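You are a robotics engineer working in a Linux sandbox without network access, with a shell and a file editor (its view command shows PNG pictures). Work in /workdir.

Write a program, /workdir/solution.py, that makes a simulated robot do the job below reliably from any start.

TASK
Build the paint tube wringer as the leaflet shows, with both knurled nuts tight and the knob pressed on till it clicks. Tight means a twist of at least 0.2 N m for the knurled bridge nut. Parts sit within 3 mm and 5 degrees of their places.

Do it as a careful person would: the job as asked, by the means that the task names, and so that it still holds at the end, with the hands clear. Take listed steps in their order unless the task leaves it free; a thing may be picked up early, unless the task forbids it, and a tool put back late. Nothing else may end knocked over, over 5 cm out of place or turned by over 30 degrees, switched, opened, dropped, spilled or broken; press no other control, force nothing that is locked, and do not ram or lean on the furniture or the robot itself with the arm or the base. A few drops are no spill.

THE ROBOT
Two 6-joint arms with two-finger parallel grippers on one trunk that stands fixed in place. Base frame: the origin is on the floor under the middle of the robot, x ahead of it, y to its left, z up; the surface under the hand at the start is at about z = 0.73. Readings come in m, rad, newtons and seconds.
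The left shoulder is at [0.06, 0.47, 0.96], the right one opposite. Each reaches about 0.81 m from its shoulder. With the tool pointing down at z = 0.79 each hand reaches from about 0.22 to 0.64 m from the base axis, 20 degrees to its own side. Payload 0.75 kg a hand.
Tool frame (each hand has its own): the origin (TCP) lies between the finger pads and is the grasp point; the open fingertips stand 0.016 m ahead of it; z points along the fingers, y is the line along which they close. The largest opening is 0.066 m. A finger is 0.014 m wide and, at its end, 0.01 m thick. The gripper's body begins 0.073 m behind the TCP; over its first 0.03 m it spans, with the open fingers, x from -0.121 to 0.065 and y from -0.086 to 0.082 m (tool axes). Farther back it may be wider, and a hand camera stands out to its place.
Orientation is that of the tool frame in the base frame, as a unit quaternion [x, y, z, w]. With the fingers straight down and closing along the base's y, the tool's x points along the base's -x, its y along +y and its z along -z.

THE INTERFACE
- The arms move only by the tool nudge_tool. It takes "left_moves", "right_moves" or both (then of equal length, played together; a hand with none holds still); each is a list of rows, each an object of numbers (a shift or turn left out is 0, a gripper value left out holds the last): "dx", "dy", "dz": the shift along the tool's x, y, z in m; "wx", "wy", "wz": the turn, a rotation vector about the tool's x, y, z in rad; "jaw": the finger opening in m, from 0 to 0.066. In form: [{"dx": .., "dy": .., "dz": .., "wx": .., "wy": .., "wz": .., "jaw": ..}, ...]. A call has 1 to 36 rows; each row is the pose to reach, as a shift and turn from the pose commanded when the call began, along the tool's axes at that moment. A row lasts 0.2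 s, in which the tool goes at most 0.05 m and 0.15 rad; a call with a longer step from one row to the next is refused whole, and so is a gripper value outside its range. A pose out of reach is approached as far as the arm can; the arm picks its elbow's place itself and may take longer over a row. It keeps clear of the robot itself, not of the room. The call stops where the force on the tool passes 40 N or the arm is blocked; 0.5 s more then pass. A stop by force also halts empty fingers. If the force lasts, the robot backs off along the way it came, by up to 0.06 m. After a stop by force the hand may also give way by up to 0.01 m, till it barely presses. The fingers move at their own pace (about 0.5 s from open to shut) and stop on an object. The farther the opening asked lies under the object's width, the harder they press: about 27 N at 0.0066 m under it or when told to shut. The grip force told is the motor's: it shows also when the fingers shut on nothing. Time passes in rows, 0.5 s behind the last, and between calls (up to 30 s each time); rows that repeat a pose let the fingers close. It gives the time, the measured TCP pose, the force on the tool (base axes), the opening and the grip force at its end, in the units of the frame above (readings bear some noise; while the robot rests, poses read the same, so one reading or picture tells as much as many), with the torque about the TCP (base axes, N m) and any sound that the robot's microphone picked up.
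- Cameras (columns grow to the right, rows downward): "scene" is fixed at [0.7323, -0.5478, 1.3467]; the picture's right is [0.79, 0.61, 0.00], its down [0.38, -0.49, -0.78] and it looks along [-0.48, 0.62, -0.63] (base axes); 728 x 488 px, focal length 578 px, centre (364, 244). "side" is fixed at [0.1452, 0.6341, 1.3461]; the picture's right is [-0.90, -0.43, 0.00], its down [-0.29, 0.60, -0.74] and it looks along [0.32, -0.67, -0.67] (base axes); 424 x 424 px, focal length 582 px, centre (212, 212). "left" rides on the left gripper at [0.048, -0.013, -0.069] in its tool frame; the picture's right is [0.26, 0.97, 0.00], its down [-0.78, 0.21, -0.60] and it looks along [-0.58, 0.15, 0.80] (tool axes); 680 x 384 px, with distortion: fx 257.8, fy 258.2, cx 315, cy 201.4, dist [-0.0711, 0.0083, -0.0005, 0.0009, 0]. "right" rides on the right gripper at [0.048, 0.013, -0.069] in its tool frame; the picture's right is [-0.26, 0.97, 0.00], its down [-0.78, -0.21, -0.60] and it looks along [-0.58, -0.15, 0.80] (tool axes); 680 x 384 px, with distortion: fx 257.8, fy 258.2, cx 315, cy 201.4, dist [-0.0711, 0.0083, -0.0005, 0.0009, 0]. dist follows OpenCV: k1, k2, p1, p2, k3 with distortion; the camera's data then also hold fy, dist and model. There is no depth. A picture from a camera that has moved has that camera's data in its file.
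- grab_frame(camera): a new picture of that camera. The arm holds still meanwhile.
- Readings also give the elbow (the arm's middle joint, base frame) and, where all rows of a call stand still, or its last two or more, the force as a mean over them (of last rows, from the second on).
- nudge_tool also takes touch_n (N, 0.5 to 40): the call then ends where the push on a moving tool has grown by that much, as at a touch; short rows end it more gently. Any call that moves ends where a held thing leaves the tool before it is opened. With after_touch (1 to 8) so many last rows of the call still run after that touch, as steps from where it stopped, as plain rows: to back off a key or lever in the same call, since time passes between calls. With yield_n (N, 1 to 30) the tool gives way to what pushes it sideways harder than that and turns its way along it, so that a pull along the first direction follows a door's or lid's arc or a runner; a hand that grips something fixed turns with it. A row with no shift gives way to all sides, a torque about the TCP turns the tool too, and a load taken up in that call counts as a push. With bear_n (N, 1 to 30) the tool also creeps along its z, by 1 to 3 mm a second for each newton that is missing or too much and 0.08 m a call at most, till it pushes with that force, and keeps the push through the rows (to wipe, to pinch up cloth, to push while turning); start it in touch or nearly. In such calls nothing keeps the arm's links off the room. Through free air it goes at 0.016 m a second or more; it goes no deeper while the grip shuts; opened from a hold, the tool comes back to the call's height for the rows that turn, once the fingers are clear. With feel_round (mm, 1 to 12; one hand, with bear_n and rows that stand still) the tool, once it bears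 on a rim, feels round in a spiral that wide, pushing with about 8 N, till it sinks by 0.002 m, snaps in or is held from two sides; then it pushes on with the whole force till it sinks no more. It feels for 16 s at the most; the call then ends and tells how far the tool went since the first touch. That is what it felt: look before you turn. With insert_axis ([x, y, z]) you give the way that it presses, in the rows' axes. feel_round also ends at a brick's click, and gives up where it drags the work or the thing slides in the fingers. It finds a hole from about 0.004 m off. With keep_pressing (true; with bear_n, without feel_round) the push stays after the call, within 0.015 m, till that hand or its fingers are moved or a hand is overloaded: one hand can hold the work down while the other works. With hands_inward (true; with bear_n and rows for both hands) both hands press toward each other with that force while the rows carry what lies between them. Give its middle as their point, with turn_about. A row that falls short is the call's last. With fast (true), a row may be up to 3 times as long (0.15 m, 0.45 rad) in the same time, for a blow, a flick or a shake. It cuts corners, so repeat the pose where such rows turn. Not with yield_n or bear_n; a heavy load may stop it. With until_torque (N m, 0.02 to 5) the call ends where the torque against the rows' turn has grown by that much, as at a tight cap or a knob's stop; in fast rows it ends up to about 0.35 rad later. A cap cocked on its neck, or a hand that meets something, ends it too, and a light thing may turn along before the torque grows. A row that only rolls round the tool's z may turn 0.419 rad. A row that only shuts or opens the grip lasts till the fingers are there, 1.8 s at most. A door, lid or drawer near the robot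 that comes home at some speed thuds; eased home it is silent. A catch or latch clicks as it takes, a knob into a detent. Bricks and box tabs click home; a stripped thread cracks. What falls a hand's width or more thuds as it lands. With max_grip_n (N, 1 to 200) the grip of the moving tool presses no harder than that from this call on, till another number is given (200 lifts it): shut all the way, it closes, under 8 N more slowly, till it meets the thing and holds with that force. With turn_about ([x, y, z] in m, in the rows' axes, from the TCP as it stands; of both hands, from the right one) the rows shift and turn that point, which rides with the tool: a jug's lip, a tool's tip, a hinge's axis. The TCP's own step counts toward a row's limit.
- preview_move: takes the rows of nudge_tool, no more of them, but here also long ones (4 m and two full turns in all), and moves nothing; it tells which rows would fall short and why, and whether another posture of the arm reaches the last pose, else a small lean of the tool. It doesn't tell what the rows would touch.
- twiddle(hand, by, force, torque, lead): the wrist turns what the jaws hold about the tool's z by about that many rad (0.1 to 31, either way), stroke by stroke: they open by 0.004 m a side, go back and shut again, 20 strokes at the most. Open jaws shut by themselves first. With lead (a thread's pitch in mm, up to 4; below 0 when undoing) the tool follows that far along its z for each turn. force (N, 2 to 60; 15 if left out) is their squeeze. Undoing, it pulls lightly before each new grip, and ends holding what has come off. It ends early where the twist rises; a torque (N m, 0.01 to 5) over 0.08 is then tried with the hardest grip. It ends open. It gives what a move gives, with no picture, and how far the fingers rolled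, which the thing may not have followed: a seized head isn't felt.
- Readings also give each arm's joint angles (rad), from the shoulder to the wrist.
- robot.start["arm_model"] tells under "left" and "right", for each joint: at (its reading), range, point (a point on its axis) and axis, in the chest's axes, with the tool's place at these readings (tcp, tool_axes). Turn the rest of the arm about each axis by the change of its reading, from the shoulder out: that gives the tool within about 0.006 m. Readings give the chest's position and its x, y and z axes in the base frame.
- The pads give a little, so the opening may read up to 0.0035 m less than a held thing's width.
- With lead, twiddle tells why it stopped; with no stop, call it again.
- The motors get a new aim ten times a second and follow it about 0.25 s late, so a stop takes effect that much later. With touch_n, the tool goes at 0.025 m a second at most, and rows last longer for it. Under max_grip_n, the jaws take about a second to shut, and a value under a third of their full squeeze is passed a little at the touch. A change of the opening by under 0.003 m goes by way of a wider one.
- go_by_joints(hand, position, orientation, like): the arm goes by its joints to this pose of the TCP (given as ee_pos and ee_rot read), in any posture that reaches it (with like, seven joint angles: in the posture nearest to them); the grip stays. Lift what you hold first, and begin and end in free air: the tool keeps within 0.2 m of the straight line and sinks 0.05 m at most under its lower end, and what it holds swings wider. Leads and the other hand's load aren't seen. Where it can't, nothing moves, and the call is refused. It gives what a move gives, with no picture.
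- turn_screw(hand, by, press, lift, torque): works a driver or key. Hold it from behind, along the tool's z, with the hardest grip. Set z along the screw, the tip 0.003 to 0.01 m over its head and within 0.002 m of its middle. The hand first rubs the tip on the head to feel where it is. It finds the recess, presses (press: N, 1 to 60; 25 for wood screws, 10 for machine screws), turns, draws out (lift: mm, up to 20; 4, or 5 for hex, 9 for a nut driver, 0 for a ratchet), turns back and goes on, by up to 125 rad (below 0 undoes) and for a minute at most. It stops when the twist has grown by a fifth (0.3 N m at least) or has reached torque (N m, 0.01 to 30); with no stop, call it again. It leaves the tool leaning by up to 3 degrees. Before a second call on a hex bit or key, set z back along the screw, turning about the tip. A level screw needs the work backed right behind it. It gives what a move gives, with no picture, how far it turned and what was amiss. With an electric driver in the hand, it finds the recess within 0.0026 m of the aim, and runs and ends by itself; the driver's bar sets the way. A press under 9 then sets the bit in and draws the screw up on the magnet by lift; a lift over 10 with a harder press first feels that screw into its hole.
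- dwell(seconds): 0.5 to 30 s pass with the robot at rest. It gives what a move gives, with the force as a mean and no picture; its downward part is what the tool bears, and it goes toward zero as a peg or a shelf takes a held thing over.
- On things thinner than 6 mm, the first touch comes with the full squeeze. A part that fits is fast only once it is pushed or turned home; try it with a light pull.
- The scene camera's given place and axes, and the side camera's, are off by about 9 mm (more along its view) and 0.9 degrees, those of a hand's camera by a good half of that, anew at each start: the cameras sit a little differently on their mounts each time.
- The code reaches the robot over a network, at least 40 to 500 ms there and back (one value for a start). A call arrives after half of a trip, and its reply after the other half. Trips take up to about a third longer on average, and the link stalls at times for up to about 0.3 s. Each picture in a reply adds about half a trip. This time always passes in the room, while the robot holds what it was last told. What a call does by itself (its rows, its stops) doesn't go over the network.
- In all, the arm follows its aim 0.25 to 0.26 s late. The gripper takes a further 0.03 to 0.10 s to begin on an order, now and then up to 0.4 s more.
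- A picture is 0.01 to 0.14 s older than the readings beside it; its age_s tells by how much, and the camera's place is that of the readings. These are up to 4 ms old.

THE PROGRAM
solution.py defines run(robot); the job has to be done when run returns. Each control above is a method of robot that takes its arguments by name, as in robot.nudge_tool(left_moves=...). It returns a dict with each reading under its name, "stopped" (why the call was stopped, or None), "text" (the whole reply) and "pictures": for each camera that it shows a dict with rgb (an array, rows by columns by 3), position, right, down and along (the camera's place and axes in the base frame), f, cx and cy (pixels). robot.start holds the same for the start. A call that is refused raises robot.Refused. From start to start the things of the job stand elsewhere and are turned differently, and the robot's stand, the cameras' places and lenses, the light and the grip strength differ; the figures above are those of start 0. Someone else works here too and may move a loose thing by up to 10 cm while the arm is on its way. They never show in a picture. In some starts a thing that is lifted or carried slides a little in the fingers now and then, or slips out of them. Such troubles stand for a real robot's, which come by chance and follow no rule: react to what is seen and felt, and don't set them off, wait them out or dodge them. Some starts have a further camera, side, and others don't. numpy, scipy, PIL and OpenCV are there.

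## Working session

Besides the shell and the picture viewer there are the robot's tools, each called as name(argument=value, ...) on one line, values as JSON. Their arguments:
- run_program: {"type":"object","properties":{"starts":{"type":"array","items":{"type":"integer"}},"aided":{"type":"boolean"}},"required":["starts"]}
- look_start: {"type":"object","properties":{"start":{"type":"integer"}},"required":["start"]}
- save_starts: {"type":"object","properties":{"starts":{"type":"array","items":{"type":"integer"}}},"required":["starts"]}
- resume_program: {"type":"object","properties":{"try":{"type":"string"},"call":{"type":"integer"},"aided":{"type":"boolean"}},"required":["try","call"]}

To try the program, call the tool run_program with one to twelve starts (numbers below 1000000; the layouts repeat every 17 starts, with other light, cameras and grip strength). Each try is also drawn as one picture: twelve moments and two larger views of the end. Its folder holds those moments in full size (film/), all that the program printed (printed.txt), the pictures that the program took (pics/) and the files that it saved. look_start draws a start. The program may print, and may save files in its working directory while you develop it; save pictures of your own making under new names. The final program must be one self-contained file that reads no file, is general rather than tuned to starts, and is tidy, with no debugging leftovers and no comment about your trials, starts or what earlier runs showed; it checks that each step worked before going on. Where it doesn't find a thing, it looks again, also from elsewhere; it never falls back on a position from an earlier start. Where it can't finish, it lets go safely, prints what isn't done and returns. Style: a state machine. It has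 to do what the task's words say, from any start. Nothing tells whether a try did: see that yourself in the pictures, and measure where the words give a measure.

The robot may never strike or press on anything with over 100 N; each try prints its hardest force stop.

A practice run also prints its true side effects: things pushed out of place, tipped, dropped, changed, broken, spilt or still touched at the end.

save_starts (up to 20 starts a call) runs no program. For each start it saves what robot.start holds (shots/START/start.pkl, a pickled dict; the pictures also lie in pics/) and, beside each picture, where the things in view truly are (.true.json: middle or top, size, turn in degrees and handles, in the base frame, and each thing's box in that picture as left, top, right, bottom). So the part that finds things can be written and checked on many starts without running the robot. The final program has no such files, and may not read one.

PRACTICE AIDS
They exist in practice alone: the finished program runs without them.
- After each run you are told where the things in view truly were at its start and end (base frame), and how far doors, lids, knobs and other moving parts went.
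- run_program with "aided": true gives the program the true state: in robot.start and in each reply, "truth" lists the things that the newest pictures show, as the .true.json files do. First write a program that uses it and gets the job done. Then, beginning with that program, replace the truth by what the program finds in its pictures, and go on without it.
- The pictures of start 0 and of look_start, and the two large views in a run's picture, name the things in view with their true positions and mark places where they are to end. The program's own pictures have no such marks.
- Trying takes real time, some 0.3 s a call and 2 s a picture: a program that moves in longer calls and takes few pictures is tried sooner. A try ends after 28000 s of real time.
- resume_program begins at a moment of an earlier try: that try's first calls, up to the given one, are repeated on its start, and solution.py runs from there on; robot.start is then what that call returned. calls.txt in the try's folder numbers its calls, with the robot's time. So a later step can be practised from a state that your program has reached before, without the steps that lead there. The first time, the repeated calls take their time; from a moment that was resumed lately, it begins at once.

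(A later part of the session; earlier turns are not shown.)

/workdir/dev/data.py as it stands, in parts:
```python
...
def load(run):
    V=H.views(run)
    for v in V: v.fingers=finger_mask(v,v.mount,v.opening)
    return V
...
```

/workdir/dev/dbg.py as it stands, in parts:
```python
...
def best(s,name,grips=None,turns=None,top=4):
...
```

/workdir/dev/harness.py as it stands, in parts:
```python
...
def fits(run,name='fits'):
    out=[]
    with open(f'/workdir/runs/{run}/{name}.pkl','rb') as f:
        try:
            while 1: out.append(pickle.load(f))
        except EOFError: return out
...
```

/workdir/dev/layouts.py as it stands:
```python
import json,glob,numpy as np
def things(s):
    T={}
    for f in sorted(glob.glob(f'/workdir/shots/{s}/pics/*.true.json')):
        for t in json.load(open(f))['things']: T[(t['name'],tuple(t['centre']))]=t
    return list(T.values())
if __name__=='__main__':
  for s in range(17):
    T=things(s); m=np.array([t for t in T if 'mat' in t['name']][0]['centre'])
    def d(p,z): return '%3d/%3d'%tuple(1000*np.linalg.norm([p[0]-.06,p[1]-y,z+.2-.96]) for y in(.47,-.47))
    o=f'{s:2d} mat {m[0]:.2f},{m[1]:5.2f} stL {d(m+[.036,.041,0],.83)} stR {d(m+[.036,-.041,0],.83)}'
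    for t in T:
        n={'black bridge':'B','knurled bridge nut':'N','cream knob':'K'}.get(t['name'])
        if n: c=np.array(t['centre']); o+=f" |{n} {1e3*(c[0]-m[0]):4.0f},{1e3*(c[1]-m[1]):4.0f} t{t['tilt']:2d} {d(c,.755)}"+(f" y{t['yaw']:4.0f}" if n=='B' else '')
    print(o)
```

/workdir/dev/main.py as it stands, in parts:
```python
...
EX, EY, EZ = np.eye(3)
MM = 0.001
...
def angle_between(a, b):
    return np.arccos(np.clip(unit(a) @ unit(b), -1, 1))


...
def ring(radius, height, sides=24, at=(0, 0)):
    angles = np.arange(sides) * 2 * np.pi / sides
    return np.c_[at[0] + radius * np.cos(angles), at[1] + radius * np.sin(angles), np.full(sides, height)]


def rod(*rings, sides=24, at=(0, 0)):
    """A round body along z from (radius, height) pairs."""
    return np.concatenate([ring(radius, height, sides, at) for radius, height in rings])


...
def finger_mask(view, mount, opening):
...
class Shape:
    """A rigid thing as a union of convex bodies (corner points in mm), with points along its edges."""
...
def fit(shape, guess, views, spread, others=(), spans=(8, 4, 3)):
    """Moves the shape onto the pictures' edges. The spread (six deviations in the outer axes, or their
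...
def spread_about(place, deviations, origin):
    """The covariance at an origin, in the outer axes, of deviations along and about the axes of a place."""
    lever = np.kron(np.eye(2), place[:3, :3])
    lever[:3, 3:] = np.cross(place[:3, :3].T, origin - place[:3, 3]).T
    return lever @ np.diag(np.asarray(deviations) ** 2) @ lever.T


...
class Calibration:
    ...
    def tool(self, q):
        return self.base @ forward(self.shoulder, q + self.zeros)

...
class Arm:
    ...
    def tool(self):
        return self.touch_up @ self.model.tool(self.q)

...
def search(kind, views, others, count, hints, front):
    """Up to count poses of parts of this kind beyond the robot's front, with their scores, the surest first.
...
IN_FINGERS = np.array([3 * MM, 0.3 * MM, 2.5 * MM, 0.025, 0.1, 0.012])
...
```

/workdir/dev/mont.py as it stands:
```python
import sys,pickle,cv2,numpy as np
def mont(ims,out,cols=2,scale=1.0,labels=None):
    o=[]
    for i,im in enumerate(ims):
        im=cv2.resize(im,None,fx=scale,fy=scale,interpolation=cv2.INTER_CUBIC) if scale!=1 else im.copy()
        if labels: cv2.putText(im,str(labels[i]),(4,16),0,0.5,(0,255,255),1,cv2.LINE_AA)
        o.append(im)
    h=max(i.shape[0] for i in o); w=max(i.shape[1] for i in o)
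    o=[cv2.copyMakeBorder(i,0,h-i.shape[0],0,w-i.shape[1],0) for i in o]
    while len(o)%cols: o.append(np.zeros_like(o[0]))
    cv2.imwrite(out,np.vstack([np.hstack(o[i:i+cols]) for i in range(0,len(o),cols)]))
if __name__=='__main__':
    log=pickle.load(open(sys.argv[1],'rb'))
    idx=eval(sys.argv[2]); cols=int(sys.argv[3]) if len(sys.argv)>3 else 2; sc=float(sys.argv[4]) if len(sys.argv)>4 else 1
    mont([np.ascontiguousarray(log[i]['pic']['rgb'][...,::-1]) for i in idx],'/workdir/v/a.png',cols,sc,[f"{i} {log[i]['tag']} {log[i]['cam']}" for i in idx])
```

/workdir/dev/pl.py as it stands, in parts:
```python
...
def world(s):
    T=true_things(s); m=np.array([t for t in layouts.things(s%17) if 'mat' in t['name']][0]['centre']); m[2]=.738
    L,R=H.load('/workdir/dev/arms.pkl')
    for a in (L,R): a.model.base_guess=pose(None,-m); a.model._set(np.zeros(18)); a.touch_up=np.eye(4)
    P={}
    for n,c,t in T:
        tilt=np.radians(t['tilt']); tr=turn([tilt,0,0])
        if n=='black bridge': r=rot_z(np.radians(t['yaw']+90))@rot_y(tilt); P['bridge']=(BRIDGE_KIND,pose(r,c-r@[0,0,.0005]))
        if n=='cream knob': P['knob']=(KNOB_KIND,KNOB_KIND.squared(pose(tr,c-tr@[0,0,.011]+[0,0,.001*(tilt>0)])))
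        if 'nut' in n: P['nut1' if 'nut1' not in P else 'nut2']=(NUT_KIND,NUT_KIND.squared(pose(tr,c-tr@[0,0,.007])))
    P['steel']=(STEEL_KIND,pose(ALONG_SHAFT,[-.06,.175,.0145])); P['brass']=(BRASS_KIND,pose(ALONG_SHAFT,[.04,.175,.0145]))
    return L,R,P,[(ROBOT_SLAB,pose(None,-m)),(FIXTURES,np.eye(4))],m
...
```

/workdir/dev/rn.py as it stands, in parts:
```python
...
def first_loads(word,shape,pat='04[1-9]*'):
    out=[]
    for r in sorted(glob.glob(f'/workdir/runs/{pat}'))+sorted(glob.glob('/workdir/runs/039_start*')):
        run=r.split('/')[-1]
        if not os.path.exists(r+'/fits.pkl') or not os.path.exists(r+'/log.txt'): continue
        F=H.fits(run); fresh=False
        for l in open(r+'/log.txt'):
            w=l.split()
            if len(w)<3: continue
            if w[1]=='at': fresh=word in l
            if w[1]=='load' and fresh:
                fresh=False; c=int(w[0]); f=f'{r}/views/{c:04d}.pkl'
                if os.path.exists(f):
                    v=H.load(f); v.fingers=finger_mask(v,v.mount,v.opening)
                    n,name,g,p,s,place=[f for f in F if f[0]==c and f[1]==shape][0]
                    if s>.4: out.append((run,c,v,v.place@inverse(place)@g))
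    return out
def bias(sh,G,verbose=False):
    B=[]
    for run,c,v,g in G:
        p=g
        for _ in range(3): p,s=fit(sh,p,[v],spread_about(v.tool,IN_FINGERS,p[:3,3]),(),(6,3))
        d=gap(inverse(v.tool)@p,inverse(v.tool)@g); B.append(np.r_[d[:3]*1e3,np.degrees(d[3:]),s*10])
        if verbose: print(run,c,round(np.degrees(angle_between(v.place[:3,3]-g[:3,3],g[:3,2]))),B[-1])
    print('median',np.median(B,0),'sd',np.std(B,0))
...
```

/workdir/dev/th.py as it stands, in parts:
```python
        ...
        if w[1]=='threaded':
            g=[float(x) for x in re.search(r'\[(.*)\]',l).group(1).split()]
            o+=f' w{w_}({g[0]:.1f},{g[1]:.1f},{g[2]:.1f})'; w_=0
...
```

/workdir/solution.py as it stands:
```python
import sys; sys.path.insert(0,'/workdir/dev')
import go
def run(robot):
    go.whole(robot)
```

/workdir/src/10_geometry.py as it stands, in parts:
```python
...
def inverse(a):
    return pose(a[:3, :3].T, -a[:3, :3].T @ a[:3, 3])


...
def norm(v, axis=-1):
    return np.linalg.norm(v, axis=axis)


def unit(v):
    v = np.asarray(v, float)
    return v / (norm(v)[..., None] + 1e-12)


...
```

```bash
cd /workdir/dev; cat > rn2.py <<'X'
from rn import *
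print([(t['name'],t.get('size')) for t in layouts.things(4)])
G=first_loads('nut','NUT')
def build(r,rt,zb,zc,zt,h): return Shape([rod((r,zb),(r,zc),(rt,zt),sides=32), rod((6.5,0),(6.5,4),sides=16)],[(ring(h,zt,12),EZ),(ring(3.2,0,12),-EZ)],step=1.3)
def score(P):
    sh=build(*P); S=[];D=[]
    for run,c,v,g in G:
        p,s=fit(sh,g,[v],spread_about(v.tool,IN_FINGERS,g[:3,3]),(),(6,3,3)); S.append(s); D.append((p-g)[:3,3]@unit(g[:3,3]-v.place[:3,3])*1e3)
    return np.mean(S)-0.03*np.median(D)**2,np.mean(S),np.median(D)
P=np.array([13.4,12.8,4,13.2,14,3.1]); best=score(P)
for step in (.2,.1):
  for it in range(2):
    for k in (0,1,2,3,5):
        for sg in (1,-1):
            while 1:
                Q=P.copy(); Q[k]+=sg*step; s=score(Q)
                if s[0]>best[0]: P,best=Q,s
                else: break
  print(P.round(2).tolist(),best,flush=True)
bias(build(*P),G,True)
X
time python3 rn2.py
```

```text
[('steel drive roller', [0.022, 0.022, 0.112]), ('brass roller', [0.022, 0.022, 0.089]), ('black bridge', [0.104, 0.046, 0.017]), ('knurled bridge nut', [0.027, 0.027, 0.014]), ('knurled bridge nut', [0.027, 0.027, 0.014]), ('cream knob', [0.04, 0.04, 0.023]), ('wringer frame', [0.116, 0.115, 0.093]), ('wringer work mat', [0.52, 0.34, 0.027]), ('wringer leaflet', [0.42, 0.193, 0.265])]
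[13.2, 12.8, 4.0, 13.4, 14.0, 3.1] (np.float64(0.739699849494081), np.float64(0.7410830233683922), np.float64(-0.21472260200168614))
[13.2, 12.9, 4.1, 13.6, 14.0, 3.1] (np.float64(0.7478893711229395), np.float64(0.7499670686848774), np.float64(-0.26316645948511375))
041_start53 232 45 [ 1.1 -0.6 -1.1  0.3  0.4  0.1  7.5]
041_start53 446 63 [-0.3 -0.1  0.4 -0.4 -0.3  0.3  7.5]
041_start58 523 19 [ 3.2 -0.5 -1.6  0.7 10.7  0.1  8.1]
041_start60 230 47 [-0.4  0.4 -0.1 -0.5 -0.1 -0.1  7.7]
041_start60 514 56 [-1.1  0.3  0.6  0.2 -0.7 -0.3  8.6]
041_start61 225 48 [ 1.1  0.7  1.3 -3.3  0.   0.7  7.9]
041_start61 242 22 [-2.3  0.7  1.2 -2.1 -6.5 -0.   7. ]
041_start61 439 31 [ 0.6 -0.4 -1.3  1.  -6.   0.   6.8]
041_start62 253 62 [-0.1 -0.3 -0.7 -0.1 -0.1  0.3  7.6]
041_start63 239 37 [ 0.7  0.5 -1.9  0.3  0.9 -0.1  7.9]
041_start63 281 37 [ 0.8  0.7 -1.7 -0.2  0.6 -0.1  8.1]
041_start63 484 58 [-0.7  0.6  0.   0.6  0.  -0.6  8.5]
041_start64 266 49 [-3.1  1.2  3.8 -2.4 -6.7  0.1  6.3]
041_start64 473 31 [ 1.5 -0.7 -2.3 -0.1  1.6 -0.1  7.9]
041_start65 219 45 [ 0.8  0.  -0.8  0.2  0.2 -0.   8. ]
041_start65 461 51 [ 0.5 -1.1  0.6  5.7  0.5 -1.4  7.4]
041_start65 478 63 [ 0.4  0.  -0.4  0.2 -0.3 -0.1  8.3]
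039_start34 202 18 [-1.8 -0.2 -0.1  0.1 -7.1 -0.1  7.1]
039_start34 372 41 [-0.4 -0.  -1.4  0.7 -0.  -0.   8.9]
039_start39 287 23 [ 0.2 -0.1 -2.7  0.4 -6.2  0.   6.2]
039_start39 469 51 [-1.3  0.5  1.2 -0.1 -0.1 -0.1  8. ]
039_start41 245 22 [ 4.   1.4 -2.8 -4.3  3.8 -0.3  7.7]
039_start41 263 47 [ 1.3  0.6 -0.9  0.1 -0.1 -0.   8.3]
039_start41 474 20 [-3.8 -0.6  5.1  1.  -7.7 -0.1  6.5]
039_start45 310 56 [-1.1 -0.1  0.2  0.6 -0.2 -0.2  8.2]
median [ 0.2  0.  -0.4  0.2 -0.1 -0.1  7.9] sd [1.7 0.6 1.8 1.7 3.9 0.4 0.7]
real	0m18.985s
user	0m18.996s
sys	0m0.192s
```

```bash
cd /workdir/dev; python3 - <<'X'
from data import *
import os,re
for r in sorted(glob.glob('/workdir/runs/041_start*'))+sorted(glob.glob('/workdir/runs/039_start*')):
    run=r.split('/')[-1]
    if not os.path.exists(r+'/log.txt'): continue
    F=H.fits(run) if os.path.exists(r+'/fits.pkl') else []
    L=[l.split() for l in open(r+'/log.txt')]; prev=''
    mount=H.load('arms.pkl')[0].model.mount_guess
    for w in L:
        if len(w)<3: continue
        if w[1] in('at','slide'): prev=w[1]
        if w[1]=='load':
            l=' '.join(w); g=np.array([float(x) for x in re.search(r'\[(.*)\]',l).group(1).replace('|',' ').split()])
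            if prev!='slide' and (norm(g[:3])>2.8 or abs(g[4])>4):
                f=[f for f in F if f[0]==int(w[0])]
                grav=(f[0][5]@inverse(mount))[2,:3]*-1 if f else None
                print(run[2:3],run[9:],l[:62].ljust(62),prev,'g',None if grav is None else grav[[0,2]].round(1))
            prev='carry'
X
```

```text
1 53 195 load bridge [0.3 -0.3 3.0|2.2 -0.8 -0.6] 0.465 0.0458      at g [0.4 0.9]
1 58 211 load bridge [-0.8 -1.0 3.3|1.6 -0.8 -1.1] 0.452 0.0461     at g [0.3 1. ]
1 58 523 load right nut [1.3 -0.9 0.9|1.2 8.6 0.1] 0.709 0.0259     at g [0.5 0.8]
1 60 118 load brass roller [-0.6 1.0 -2.8|-2.2 -1.2 0.5] 0.608 0.02 at g [-0.  1.]
1 60 161 load bridge [-1.6 1.0 3.4|-2.2 -0.6 0.9] 0.492 0.0459      at g [0.4 0.9]
1 61 225 load left nut [-0.2 0.7 3.3|-1.5 0.0 0.1] 0.688 0.0261     at g [0.4 0.9]
1 61 694 load knob [0.0 0.3 -2.4|-0.4 -4.3 0.0] 0.43 0.0363         carry g [0.8 0.6]
1 64 229 load bridge [-1.8 0.2 4.2|0.5 -1.9 0.9] 0.421 0.0458       at g [0.3 1. ]
1 64 233 load bridge [1.0 -0.4 -2.6|1.8 1.4 -1.5] 0.664 0.0456      carry g [0.2 1. ]
9 34 202 load left nut [-2.0 0.2 1.0|-0.6 -6.0 -0.0] 0.569 0.0263   at g [-0.2  1. ]
9 39 469 load right nut [-2.0 0.6 2.3|-0.7 -0.1 -0.0] 0.655 0.0263  at g [0.4 0.9]
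9 41 474 load right nut [1.6 0.3 1.5|-0.5 5.1 0.1] 0.712 0.0256     at g [0.5 0.8]
```

```bash
cd /workdir/dev; cat > ch.py <<'X'
# replays the in-hand chain (pick -> first threading check) with another method; offset when seated should be small
from data import *
import main,os,re
def chains(word,shape):
    for r in sorted(glob.glob('/workdir/runs/04[1-9]_*'))+sorted(glob.glob('/workdir/runs/039_start*')):
        run=r.split('/')[-1]
        if not os.path.exists(r+'/fits.pkl') or not os.path.exists(r+'/log.txt'): continue
        F=H.fits(run); cur=None; wig=0
        for l in open(r+'/log.txt'):
            w=l.split()
            if len(w)<2: continue
            if w[1]=='at': cur=[] if word in l else None; wig=0
            if w[1]=='wiggle': wig+=1
            if cur is None: continue
            if w[1]=='load': cur.append(int(w[0]))
            if w[1]=='threaded':
                off=np.array([float(x) for x in re.search(r'\[(.*)\]',l).group(1).split()]); V=[]
                for c in cur:
                    f=f'{r}/views/{c:04d}.pkl'
                    if not os.path.exists(f): break
                    v=H.load(f); v.fingers=finger_mask(v,v.mount,v.opening); fs=[f for f in F if f[0]==c and f[1]==shape]
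                    V.append((v,v.place@inverse(fs[0][5])@fs[0][2],v.place@inverse(fs[0][5])@max(fs,key=lambda f:f[4])[3]))
                else: yield run,V,off,wig
                cur=None
SNUG=np.array([.3*MM,.3*MM,.3*MM,.02,.012,.012])
def new(sh,held,v,gain=1.12):
    g=v.tool@held; sp=spread_about(v.tool,SNUG,g[:3,3]); sp[2,2]+=(2.5*MM)**2
    a=fit(sh,g,[v],sp,(),(12,6,3)); b=fit(sh,g,[v],spread_about(v.tool,IN_FINGERS,g[:3,3]),(),(12,6,3))
    k=b[1]>gain*a[1]; return inverse(v.tool)@(b if k else a)[0],f'{a[1]:.2f}/{b[1]:.2f}'+'*'*int(k)
def test(word,shape,sh):
    for run,V,off,wig in chains(word,shape):
        held=h0=inverse(V[0][0].tool)@V[0][1]; o=[]
        for v,g,p in V: held,t=new(sh,held,v); o.append(t)
        f=lambda h:off+((v.tool@h)-p)[:3,3]*1e3
        print(run[2],run[9:],'w',wig,'old',off,'pick',f(h0),'new',f(held),round(np.degrees(angle_between(held[:3,2],h0[:3,2]))),*o)
if __name__=='__main__':
    def build(r,rt,zb,zc,zt,h): return Shape([rod((r,zb),(r,zc),(rt,zt),sides=32), rod((6.5,0),(6.5,4),sides=16)],[(ring(h,zt,12),EZ),(ring(3.2,0,12),-EZ)],step=1.5)
    test('nut','NUT',build(13.35,12.85,4.1,13.4,14,3.1))
    for w,s in (('knob','KNOB'),('bridge','BRIDGE'),('steel','STEEL')): print(w); test(w,s,getattr(main,s))
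X
python3 ch.py
```

```text
1 53 w 0 old [0.8 0.5 5.1] pick [ 0.1 -0.1  6. ] new [-0.1 -0.6  6.2] 1 0.60/0.59 0.62/0.62 0.62/0.63
1 53 w 0 old [2.8 1.  4.8] pick [-1.  -0.3  6.3] new [-0.6 -0.3  6.2] 1 0.62/0.64 0.60/0.60 0.63/0.63
1 60 w 3 old [-0.1  1.   6.6] pick [ 0.5 -3.1  5.3] new [ 0.1 -1.3  8.2] 14 0.63/0.60 0.67/0.67 0.28/0.68*
1 60 w 1 old [1.7 1.5 4.8] pick [-0.6 -1.7  5.9] new [-0.8 -1.3  6.7] 1 0.69/0.70 0.65/0.65 0.65/0.67
1 61 w 0 old [-0.6  0.5  6.1] pick [-0.6  0.1  5.7] new [ 0.6 -0.2  9.2] 4 0.59/0.66 0.54/0.67* 0.65/0.66
1 61 w 0 old [-0.5  0.5  5.8] pick [-0.5  0.5  6.1] new [ 0.2 -0.1  7.6] 3 0.56/0.64* 0.60/0.62 0.68/0.70
1 62 w 1 old [3.3 0.8 4.9] pick [-1.1  0.   6. ] new [-0.8 -0.1  6.6] 0 0.64/0.65 0.60/0.62 0.63/0.63
1 63 w 1 old [-0.7  0.5  5.5] pick [0.7 0.2 6. ] new [ 0.4 -0.7  7. ] 1 0.68/0.68 0.69/0.68 0.71/0.72
1 63 w 0 old [1.6 0.3 6. ] pick [-0.9 -1.7  6.9] new [-1.  -1.   7.4] 1 0.67/0.67 0.64/0.65 0.67/0.68
1 64 w 0 old [-1.   1.3  4.7] pick [-0.  -0.1  5.3] new [-0.1 -0.1  5.7] 1 0.60/0.63 0.70/0.71 0.68/0.70
1 64 w 6 old [-1.1 -6.4  9.9] pick [-0.9 -8.3  8.6] new [-0.1 -7.1 12.1] 13 0.66/0.67 0.63/0.65 0.42/0.70*
1 65 w 0 old [1.  0.2 6. ] pick [ 0.2 -1.1  7.3] new [-0.2 -1.2  7.4] 1 0.66/0.69 0.67/0.68 0.68/0.68
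1 65 w 1 old [2.8 0.5 4.8] pick [-0.4 -0.5  6.2] new [-0.2 -0.3  6.1] 0 0.67/0.68 0.63/0.64 0.66/0.66
9 34 w 4 old [ 4.  -2.5  9.8] pick [ 4.4 -4.  10.1] new [ 5.6 -3.9 13.6] 1 0.59/0.65 0.62/0.63 0.61/0.67
9 34 w 2 old [-0.6  1.   5.1] pick [ 0.3 -1.3  5.6] new [ 0.2 -1.   6.9] 1 0.75/0.75 0.71/0.71 0.72/0.75
9 39 w 0 old [-0.5 -0.   6.1] pick [ 0.2 -0.5  6.3] new [ 0.1 -1.   8. ] 1 0.54/0.58 0.58/0.61 0.55/0.57
9 39 w 0 old [-0.9  1.8  5. ] pick [ 1.  -2.5  6.5] new [ 0.6 -2.3  7.6] 1 0.62/0.68 0.71/0.73 0.71/0.73
9 41 w 0 old [-0.5  1.9  5.5] pick [-0.   0.9  7. ] new [-0.3  0.5  6.6] 1 0.66/0.68 0.66/0.68 0.68/0.70
9 41 w 0 old [-0.3 -0.3  6.3] pick [-2.5 -0.5  7.3] new [ 0.8 -0.4  8.8] 2 0.51/0.67* 0.60/0.66 0.60/0.69*
9 45 w 2 old [2.6 0.3 4.6] pick [-1.4 -0.5  5.4] new [-1.  -0.6  6.4] 0 0.65/0.67 0.64/0.65 0.64/0.64
knob
9 39 w 0 old [ 0.8 -1.2 -0. ] pick [-0.5 -2.  -1.4] new [ 0.  -2.5  0.2] 1 0.36/0.39 0.41/0.39 0.44/0.46 0.47/0.50
bridge
1 53 w 0 old [ 0.2 -0.9  0.9] pick [ 1.3 -0.7  1.1] new [ 0.3 -1.   0.8] 10 0.42/0.42 0.59/0.61 0.68/0.68
1 60 w 0 old [0.1 0.2 0.8] pick [-0.2  1.5  2.2] new [ 0.4  0.4 -0.1] 1 0.53/0.54 0.59/0.59 0.55/0.48
1 61 w 2 old [-0.4  0.   0.3] pick [ 0.4 -0.1  0.3] new [-0.3 -0.1  0.6] 6 0.34/0.37 0.53/0.59 0.57/0.58
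1 62 w 7 old [-0.1  0.5  3.3] pick [1.5 0.9 0.8] new [-0.1  0.6  3.2] 5 0.71/0.74 0.77/0.78 0.63/0.63
1 63 w 0 old [0.1 0.9 0.1] pick [1.9 0.8 0. ] new [0.3 0.9 0.5] 6 0.55/0.58 0.64/0.67 0.63/0.63
1 64 w 1 old [ 0.7 -1.2 -0.4] pick [ 0.9 -0.1  0.7] new [ 0.8 -1.3 -0.7] 3 0.34/0.38* 0.65/0.66 0.70/0.70
1 65 w 4 old [0.2 1.  2. ] pick [0.8 2.7 1.8] new [0.3 1.4 2.1] 2 0.47/0.51 0.46/0.48 0.46/0.46
9 34 w 0 old [ 0.4 -0.2  0.1] pick [ 0.3 -0.2 -0.2] new [ 0.4 -0.2  0.1] 0 0.84/0.84 0.79/0.79 0.70/0.70
9 39 w 0 old [-0.5  0.  -0.1] pick [-1.2 -0.   0.2] new [-0.5 -0.  -0.1] 1 0.70/0.70 0.71/0.70 0.61/0.61
9 41 w 0 old [0.1 0.8 0.1] pick [0.5 2.2 0.3] new [0.1 0.9 0.1] 0 0.67/0.67 0.75/0.75 0.71/0.71
steel
1 53 w 0 old [ 1.3 -1.4 -0.6] pick [ 0.6 -1.5 -0.3] new [ 1.1  1.1 -0.1] 2 0.62/0.62 0.57/0.57 0.26/0.31*
1 58 w 3 old [-0.5 -1.8  1.9] pick [-1.  -0.9 -0.1] new [-0.5 -0.8  1.8] 1 0.61/0.62 0.62/0.61 0.50/0.51
1 60 w 0 old [0.4 1.5 0.5] pick [-0.7  1.5  0.4] new [-0.1  1.5  1.6] 1 0.50/0.55 0.59/0.59 0.52/0.53
1 61 w 8 old [ 0.2 -0.8  0.5] pick [-0.1 -1.5 -0.7] new [ 0.2 -0.7  0.3] 1 0.46/0.54* 0.56/0.55 0.41/0.45
1 62 w 0 old [-0.2  0.6  1.2] pick [ 1.2 -2.1 -0.8] new [ 0.6 -1.3  0.1] 0 0.54/0.59 0.50/0.55 0.24/0.23
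1 63 w 7 old [-0.1  0.5  0.9] pick [-1.3  0.9 -0. ] new [-0.3 -0.8  1.7] 2 0.49/0.47 0.58/0.59 0.40/0.48*
1 64 w 0 old [ 0.3 -0.5  0.8] pick [ 0.7 -1.3 -1.3] new [ 0.3 -0.9  1. ] 1 0.53/0.43 0.62/0.56 0.48/0.48
1 65 w 0 old [ 0.9 -0.  -0.5] pick [-0.   0.3  0.1] new [ 0.8 -0.6 -0.8] 2 0.54/0.60* 0.66/0.65 0.41/0.44
9 34 w 0 old [-0.  -0.9  0.6] pick [ 0.2 -0.8 -0.2] new [ 0.  -0.8  0.3] 1 0.59/0.59 0.58/0.58 0.47/0.50
9 39 w 0 old [-0.1 -1.2  0.8] pick [-0.8  0.3 -0.3] new [-0.2  0.2  1.5] 1 0.57/0.60 0.63/0.61 0.46/0.49
9 41 w 0 old [0.4 1.6 0.6] pick [ 0.4 -0.6  2.1] new [-0.2 -1.6  2.5] 0 0.52/0.56 0.60/0.64 0.48/0.50
9 44 w 0 old [0.4 1.4 0.2] pick [-0.3  1.8  0.3] new [0.3 1.3 0.5] 1 0.62/0.64 0.65/0.65 0.48/0.48
9 45 w 2 old [ 2.   9.8 -1.2] pick [-0.8  1.7  1.5] new [-0.1  0.9  0.6] 0 0.58/0.62 0.54/0.56 0.29/0.28
```

```bash
cd /workdir && ls && wc -l src/* && cat build.sh && cat dev/rs.sh && cat src/10_geometry* src/20_camera*
```

```text
build.sh
dev
pics
runs
shots
solution.py
src
start0
v
  111 src/10_geometry.py
  281 src/20_camera.py
  147 src/25_shapes.py
   46 src/27_parts.py
  291 src/30_arm.py
  116 src/35_kinds.py
  109 src/40_search.py
  208 src/50_planning.py
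  308 src/60_bench.py
  334 src/70_job.py
 1951 total
#!/bin/bash
# dev/main.py = src with LOG lines; dev/final.py = the same without them
cd /workdir; cat src/[0-9]*.py > dev/main.py; grep -v '^\s*LOG(' dev/main.py > dev/final.py
cat >> dev/main.py <<'X'

def LOG(*a): pass
X
python3 -m py_compile dev/main.py dev/final.py
#!/bin/bash
# rs.sh RUN N STATE [UNTIL] -> solution.py resumes there;  no args -> whole run
if [ $# = 0 ]; then c="go.whole(robot)"; else c="go.resume(robot,'$1',$2,'$3','$4')"; fi
printf "import sys; sys.path.insert(0,'/workdir/dev')\nimport go\ndef run(robot):\n    $c\n" > /workdir/solution.py
"""Builds the paint tube wringer: rollers, bridge, two nuts, knob.

All places are kept in the work mat's frame: the origin is the middle of the mat's top face, x points away
from the robot, y to its left, z up. The mat's printed grid tells where a hand camera truly is; from that
each arm is calibrated, and the parts are measured by fitting their shapes to the edges in the pictures.
"""
from contextlib import suppress
from functools import cached_property
from itertools import chain

import cv2
import numpy as np
from scipy.optimize import least_squares
from scipy.spatial import ConvexHull
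from scipy.spatial.transform import Rotation

# ---------------------------------------------------------------------------------------------- geometry

EX, EY, EZ = np.eye(3)
MM = 0.001
DOWN = np.diag([-1.0, 1.0, -1.0])


class Trouble(Exception):
    """A step did not work."""


def pose(rot=None, pos=None):
    out = np.eye(4)
    if rot is not None:
        out[:3, :3] = rot
    if pos is not None:
        out[:3, 3] = pos
    return out


def turn(vector):
    return cv2.Rodrigues(np.asarray(vector, float))[0]


def turn_of(rot):
    return Rotation.from_matrix(rot).as_rotvec()


def rot_y(angle):
    c, s = np.cos(angle), np.sin(angle)
    return np.array([[c, 0, s], [0, 1, 0], [-s, 0, c]])


def rot_z(angle):
    c, s = np.cos(angle), np.sin(angle)
    return np.array([[c, -s, 0], [s, c, 0], [0, 0, 1]])


def inverse(a):
    return pose(a[:3, :3].T, -a[:3, :3].T @ a[:3, 3])


def carry(a, points):
    return np.asarray(points, float) @ a[:3, :3].T + a[:3, 3]


def shifted(a, shift):
    return pose(a[:3, :3], a[:3, 3] + shift)


def stepped(a, step):
    """The pose shifted by step[:3] and turned about its own origin by step[3:], both in the outer axes."""
    return pose(turn(step[3:]) @ a[:3, :3], a[:3, 3] + step[:3])


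def gap(a, b):
    """The step that takes pose b to pose a."""
    return np.r_[a[:3, 3] - b[:3, 3], turn_of(a[:3, :3] @ b[:3, :3].T)]


def norm(v, axis=-1):
    return np.linalg.norm(v, axis=axis)


def unit(v):
    v = np.asarray(v, float)
    return v / (norm(v)[..., None] + 1e-12)


def sideways(vectors, axis):
    return vectors - (vectors @ axis)[..., None] * axis


def angle_between(a, b):
    return np.arccos(np.clip(unit(a) @ unit(b), -1, 1))


def swing(a, b):
    """The least rotation that takes direction a to direction b."""
    return turn(unit(np.cross(a, b)) * angle_between(a, b))


def nearest_rotation(matrix):
    u, _, vt = np.linalg.svd(matrix)
    return u @ vt


def yaw_of(a):
    return np.arctan2(a[1, 0], a[0, 0])


def wrap(angle):
    return (angle + np.pi) % (2 * np.pi) - np.pi


# ---------------------------------------------------------------------------------------------- pictures

MAT_HALF = np.array([0.17, 0.26])
MAT_HEIGHT = 0.738
TABLE = -0.008
PITCH = 0.02
GRID_X = np.arange(-0.15, 0.151, PITCH)
GRID_Y = np.arange(-0.24, 0.241, PITCH)
GRID = np.array([[[x, y, 0], [0, PITCH, 0]] for x in GRID_X for y in GRID_Y[:-1]]
                + [[[x, y, 0], [PITCH, 0, 0]] for x in GRID_X[:-1] for y in GRID_Y])


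def sample(image, pixels):
    """The image's values at these pixel places; zero outside it."""
    flat = pixels.reshape(-1, 2).astype(np.float32)
    count = len(flat)
    flat = np.concatenate([flat, np.zeros((256 - count % 256, 2), np.float32)]).reshape(-1, 256, 2)
    out = cv2.remap(image, flat, None, cv2.INTER_LINEAR, borderMode=cv2.BORDER_CONSTANT)
    return out.reshape((-1,) + image.shape[2:])[:count].reshape(pixels.shape[:-1] + image.shape[2:])


def shrink(mask, size):
    return cv2.erode(mask.astype(np.uint8), np.ones((size, size), np.uint8)) > 0


def grow(mask, size):
    return cv2.dilate(mask.astype(np.uint8), np.ones((size, size), np.uint8)) > 0


class View:
    """One picture, its lens and the place of its camera."""

    def __init__(self, picture):
        self.rgb = np.asarray(picture["rgb"])
        self.focal = np.array([picture["f"], picture.get("fy", picture["f"])], float)
        self.centre = np.array([picture["cx"], picture["cy"]], float)
        self.dist = np.array(picture.get("dist", [0] * 5), float)
        axes = np.c_[picture["right"], picture["down"], picture["along"]]
        self.read = pose(nearest_rotation(axes), picture["position"])
        self.place = self.read
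        self.height, self.width = self.rgb.shape[:2]
        self.located = False
        self.tool = None
        self.fingers = np.zeros((self.height, self.width), bool)
        self.mat_colour = None

    @cached_property
    def soft(self):
        return cv2.GaussianBlur(self.rgb.astype(np.float32), (0, 0), 0.7)

    def green(self):
        r, g, b = np.moveaxis(self.soft, 2, 0)
        total = r + g + b + 12
        return (g - r > 0.035 * total) & (g - b > 0.005 * total)

    def pale(self):
        """Pixels much brighter than the mat and of little colour, as the table's are."""
        rgb, green = self.soft, self.green()
        level = np.median(rgb[green].sum(1)) if green.any() else 200
        return (rgb.sum(2) > 1.5 * level) & (rgb[..., 0] < 1.45 * rgb[..., 2]) & ~green

    def tinted(self, tint, points):
        """Which of the points look like this material. The mat's colour is the white balance."""
        colours = sample(self.soft, self.project(points))
        r, g, b = np.moveaxis(np.log((colours + 4) / (self.mat_colour + 4)), -1, 0)
        light, warm, yellow = (r + g + b) / 3, r - g, g - b
        plain = (warm > 0.12) & (warm < 0.45) & (yellow < 0.15)
        return {"red": (warm > 0.65) & (yellow < 0.25),
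                "gold": (warm > 0.12) & (yellow > 0.15) & (yellow > warm - 0.2),
                "black": plain & (light < 0.42) & (yellow < warm - 0.27),
                "cream": plain & (light > 0.45) & (yellow > warm - 0.305) | (colours[..., :2].min(-1) > 243),
                "grey": plain & (light > 0.1)}[tint]

    def _distort(self, x, y):
        k1, k2, p1, p2, k3 = self.dist
        r2 = np.minimum(x * x + y * y, 6)
        gain = 1 + r2 * (k1 + r2 * (k2 + r2 * k3))
        return gain, 2 * p1 * x * y + p2 * (r2 + 2 * x * x), p1 * (r2 + 2 * y * y) + 2 * p2 * x * y

    def project(self, points, place=None):
        place = self.place if place is None else place
        local = (np.asarray(points, float) - place[:3, 3]) @ place[:3, :3]
        depth = np.maximum(local[..., 2], 1e-4)
        x, y = local[..., 0] / depth, local[..., 1] / depth
        gain, dx, dy = self._distort(x, y)
        return np.stack([x * gain + dx, y * gain + dy], -1) * self.focal + self.centre

    def rays(self, pixels):
        """Directions in the camera's axes."""
        seen = (np.asarray(pixels, float) - self.centre) / self.focal
        x, y = seen[..., 0], seen[..., 1]
        for _ in range(8):
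            gain, dx, dy = self._distort(x, y)
            x, y = (seen[..., 0] - dx) / gain, (seen[..., 1] - dy) / gain
        return np.stack([x, y, np.ones_like(x)], -1)

    def on_plane(self, pixels, height):
        way = self.rays(pixels) @ self.place[:3, :3].T
        return self.place[:3, 3] + way * ((height - self.place[2, 3]) / np.minimum(way[..., 2], -1e-3))[..., None]

    def shows(self, points, margin=2):
        """Which of the points lie in the picture, clear of the hand's own fingers."""
        points = np.asarray(points, float)
        ahead = unit(points - self.place[:3, 3]) @ self.place[:3, 2] > 0.4
        u, v = np.moveaxis(self.project(points), -1, 0)
        inside = ahead & (u >= margin) & (v >= margin) & (u < self.width - 1 - margin) & (v < self.height - 1 - margin)
        return inside & ~self.fingers[np.where(inside, v, 0).round().astype(int), np.where(inside, u, 0).round().astype(int)]


class GridFit:
    """Finds where a camera truly is from the mat's printed grid."""

    def __init__(self, view):
        self.view = view
        self.mat = view.green()
        self.inner = shrink(self.mat, 3).astype(np.float32)
        self.light = np.log(view.rgb.astype(np.float32).sum(2) + 20)

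    def run(self, guess, blind):
        """Sets the view's place; blind means that the guess may be degrees and centimetres off."""
        view = self.view
        view.place = guess
        if blind:
            view.located = self._lock() and self._refine((4, 2)) and self._choose_cell(guess) and self._refine((2, 2))
        else:
            view.located = self._refine((4, 2, 2))
            miss = gap(view.place, guess)
            view.located = view.located and norm(miss[:3]) < 7 * MM and norm(miss[3:]) < 0.03
        if not view.located:
            view.place = guess
        return view.located

    def _lines(self, span):
        """Model points on the grid, where each was seen, and the direction across its line."""
        view = self.view
        points = GRID[:, 0, None] + GRID[:, 1, None] * np.linspace(0.12, 0.88, 13)[None, :, None]
        points = points[view.shows(points[:, 6])]
        pixels = view.project(points)
        along = pixels[:, -1] - pixels[:, 0]
        across = unit(along[:, ::-1] * [-1, 1])
        beside = points[:, 6] + unit(points[:, -1] - points[:, 0])[:, [1, 0, 2]] * PITCH
        spacing = np.abs(((view.project(beside) - pixels[:, 6]) * across).sum(1))
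        use = (sample(self.inner, pixels[:, 6]) > 0.9) & (norm(along) > 5) & (spacing > 7)
        points, pixels, across, spacing = points[use, 6], pixels[use], across[use], spacing[use]
        if len(points) == 0:
            return points, pixels[:, 6], across
        steps = np.arange(-span - 3, span + 3.01, 0.5)
        probe = pixels[:, :, None] + steps[None, None, :, None] * across[:, None, None]
        light, on_mat = sample(self.light, probe), sample(self.inner, probe) > 0.99
        light = cv2.GaussianBlur(light.reshape(-1, len(steps)), (7, 1), 1.2).reshape(light.shape)
        rise, fall = light[..., 5:-5] - light[..., :-10], light[..., 5:-5] - light[..., 10:]
        valid = on_mat[..., 5:-5] & on_mat[..., :-10] & on_mat[..., 10:]
        steps, count = steps[5:-5], valid.sum(1)
        ridge = (np.clip(np.minimum(rise, fall) / 2 + (rise + fall) / 4, -0.15, 0.15) * valid).sum(1)
        ridge = ridge / np.maximum(count, 1) * (count >= 7) * (np.abs(steps) < spacing[:, None] / 2)
        rows, top = np.arange(len(ridge)), ridge[:, 1:-1].argmax(1) + 1
        a, b, c = ridge[rows, top - 1], ridge[rows, top], ridge[rows, top + 1]
        offset = steps[top] + 0.25 * (a - c) / np.minimum(a - 2 * b + c, -1e-9)
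        good = (b > 0.008) & (b >= a) & (b >= c) & (a > 0) & (c > 0)
        return points[good], (pixels[:, 6] + offset[:, None] * across)[good], across[good]

    def _refine(self, spans):
        view, start = self.view, self.view.place
        trust = 1 / np.r_[[0.01] * 3, [0.05] * 3] ** 2
        for span in spans:
            points, seen, across = self._lines(span)
            if len(points) < 30:
                return False
            scale = span / 3 if span > 2 else 0.35

            def errors(place):
                return ((view.project(points, place) - seen) * across).sum(1)

            for _ in range(3):
                error = errors(view.place)
                slope = np.stack([(errors(stepped(view.place, e * 1e-5)) - error) / 1e-5 for e in np.eye(6)], 1)
                weight = 1 / (scale ** 2 + error ** 2)
                normal = slope.T @ (slope * weight[:, None]) + np.diag(trust)
                pull = slope.T @ (weight * error) + gap(view.place, start) * trust
                view.place = stepped(view.place, -np.linalg.solve(normal, pull))
        view.information = normal
        close = np.abs(errors(view.place)) < 0.5
        return close.sum() >= 30 and close.mean() > 0.8

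    def _ridges(self):
        """Rays through bright line pixels on the mat, and the normals of the planes that hold those lines."""
        view = self.view
        ridge = cv2.GaussianBlur(self.light, (0, 0), 0.9) - cv2.GaussianBlur(self.light, (0, 0), 2.2)
        ridge = np.clip(ridge * shrink(self.mat, 7), -0.03, 0.03)
        du, dv = cv2.Sobel(ridge, -1, 1, 0), cv2.Sobel(ridge, -1, 0, 1)
        uu, uv, vv = (cv2.GaussianBlur(k, (0, 0), 3) for k in (du * du, du * dv, dv * dv))
        v, u = np.nonzero((np.hypot(uu - vv, 2 * uv) > 0.55 * (uu + vv)) & (ridge > 0.004))
        every = max(1, len(u) // 4000)
        u, v = u[::every], v[::every]
        slant = np.arctan2(2 * uv[v, u], uu[v, u] - vv[v, u]) / 2
        rays = view.rays(np.c_[u, v])
        return unit(rays), unit(np.cross(rays, view.rays(np.c_[u - np.sin(slant), v + np.cos(slant)])))

    def _lock(self):
        """The camera's axes from the lines' directions, its height from their spacing, its place within a cell."""
        view = self.view
        rays, normals = self._ridges()
        if len(rays) < 100:
            return False
        rot = view.place[:3, :3]
        for scale in (0.1, 0.1, 0.05, 0.05, 0.03, 0.03, 0.02, 0.02):
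            turned = normals @ rot.T
            family = (np.abs(turned[:, 1]) < np.abs(turned[:, 0])).astype(int)
            error, slope = (turned * np.eye(3)[family]).sum(1), np.cross(turned, np.eye(3)[family])
            weight = 1 / (1 + (error / scale) ** 2) ** 2
            normal = slope.T @ (slope * weight[:, None]) + 1e-3 * np.eye(3)
            rot = turn(-np.linalg.solve(normal, slope.T @ (weight * error))) @ rot
        use = np.abs(error) < 0.15
        rays, family = rays[use] @ rot.T, family[use]
        if min((family == 0).sum(), (family == 1).sum()) < 20:
            return False
        x_axis, y_axis = (self._vanishing(rays[family == k], k) for k in (0, 1))
        fix = nearest_rotation(np.array([x_axis, y_axis, np.cross(x_axis, y_axis)]))
        rays = rays @ fix.T
        steep = rays[:, 2] < -0.55
        rays, family = rays[steep], family[steep]
        if min((family == 0).sum(), (family == 1).sum()) < 20:
            return False
        heights = view.place[2, 3] + np.arange(-0.03, 0.03, 0.0005)
        spread = np.where(family == 1, rays[:, 0], rays[:, 1]) / -rays[:, 2]
        waves = np.exp(2j * np.pi * np.outer(heights, spread) / PITCH)
        waves = np.c_[waves[:, family == 1].mean(1), waves[:, family == 0].mean(1)]
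        best = np.abs(waves).sum(1).argmax()
        xy = np.array([GRID_X[0], GRID_Y[0]]) - np.angle(waves[best]) * PITCH / (2 * np.pi)
        xy += PITCH * np.round((view.place[:2, 3] - xy) / PITCH)
        view.place = pose(fix @ rot, [*xy, heights[best]])
        return True

    @staticmethod
    def _vanishing(rays, k):
        """The direction near axis k about which the rays bunch most sharply into lines."""
        rays, best = rays[::max(1, len(rays) // 700)], np.zeros(2)
        for side, rise, width in ((0.005, 0.008, 0.003), (0.001, 0.0016, 0.002)):
            tries = best + np.array([[i * side, j * rise] for i in range(-5, 6) for j in range(-10, 11)])
            angles = np.arctan2(rays[:, 1 - k] - tries[:, :1] * rays[:, k], tries[:, 1:] * rays[:, k] - rays[:, 2])
            size = int(np.pi / width) + 1
            bins = np.clip((angles + np.pi / 2) / width, 0, size - 1).astype(int) + size * np.arange(len(tries))[:, None]
            counts = np.bincount(bins.ravel(), minlength=size * len(tries)).reshape(len(tries), size)
            best = tries[((counts[:, 1:] + counts[:, :-1]) ** 2).sum(1).argmax()]
        axis = np.zeros(3)
        axis[k], axis[1 - k], axis[2] = 1, best[0], best[1]
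        return unit(axis)

    def _choose_cell(self, guess):
        """The grid repeats; the mat's outline tells by how many whole cells the place is off."""
        view = self.view
        cells = np.stack(np.meshgrid(np.arange(-0.24, 0.241, PITCH), np.arange(-0.33, 0.331, PITCH), [0.0]), -1)
        cells = cells.reshape(-1, 3)
        points = cells[:, None] + np.array([[i, j, 0] for i in (-5, 0, 5) for j in (-5, 0, 5)]) * MM
        votes = sample(self.inner - 0.4 * view.pale().astype(np.float32), view.project(points))
        votes = (votes * view.shows(points)).mean(1)
        shifts = PITCH * np.array([[i, j, 0] for i in range(-3, 4) for j in range(-3, 4)])
        scores = np.array([votes[(np.abs(cells + s)[:, :2] < MAT_HALF).all(1)].sum()
                           - (norm(view.place[:3, 3] + s - guess[:3, 3]) / 0.025) ** 2 / 2 for s in shifts])
        view.place = shifted(view.place, shifts[scores.argmax()])
        return np.diff(np.sort(scores))[-1] > 1.5


def find_mat(views):
    """The mat's pose in the robot's base frame, to a centimetre or two."""
    step = 0.005
    xs, ys = np.arange(0.0, 0.9, step), np.arange(-0.7, 0.7, step)
    best = (-np.inf, None)
    marks = [view.green().astype(np.float32) - 0.5 * view.pale().astype(np.float32) for view in views]
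    for yaw in np.radians(np.arange(-30, 31, 2)):
        points = np.stack(np.meshgrid(xs, ys, [MAT_HEIGHT], indexing="ij"), -1)[:, :, 0] @ rot_z(yaw).T
        votes = sum(sample(mark, view.project(points)) * view.shows(points) for mark, view in zip(marks, views))
        size = tuple(int(n) | 1 for n in np.round(2 * MAT_HALF[::-1] / step))
        score = cv2.blur(votes.astype(np.float32), size, borderType=cv2.BORDER_CONSTANT)
        if score.max() > best[0]:
            best = (score.max(), pose(rot_z(yaw), points[score >= 0.998 * score.max()].mean(0)))
    if best[0] < 0.15:
        raise Trouble("the work mat is not in view")
    return best[1]
```

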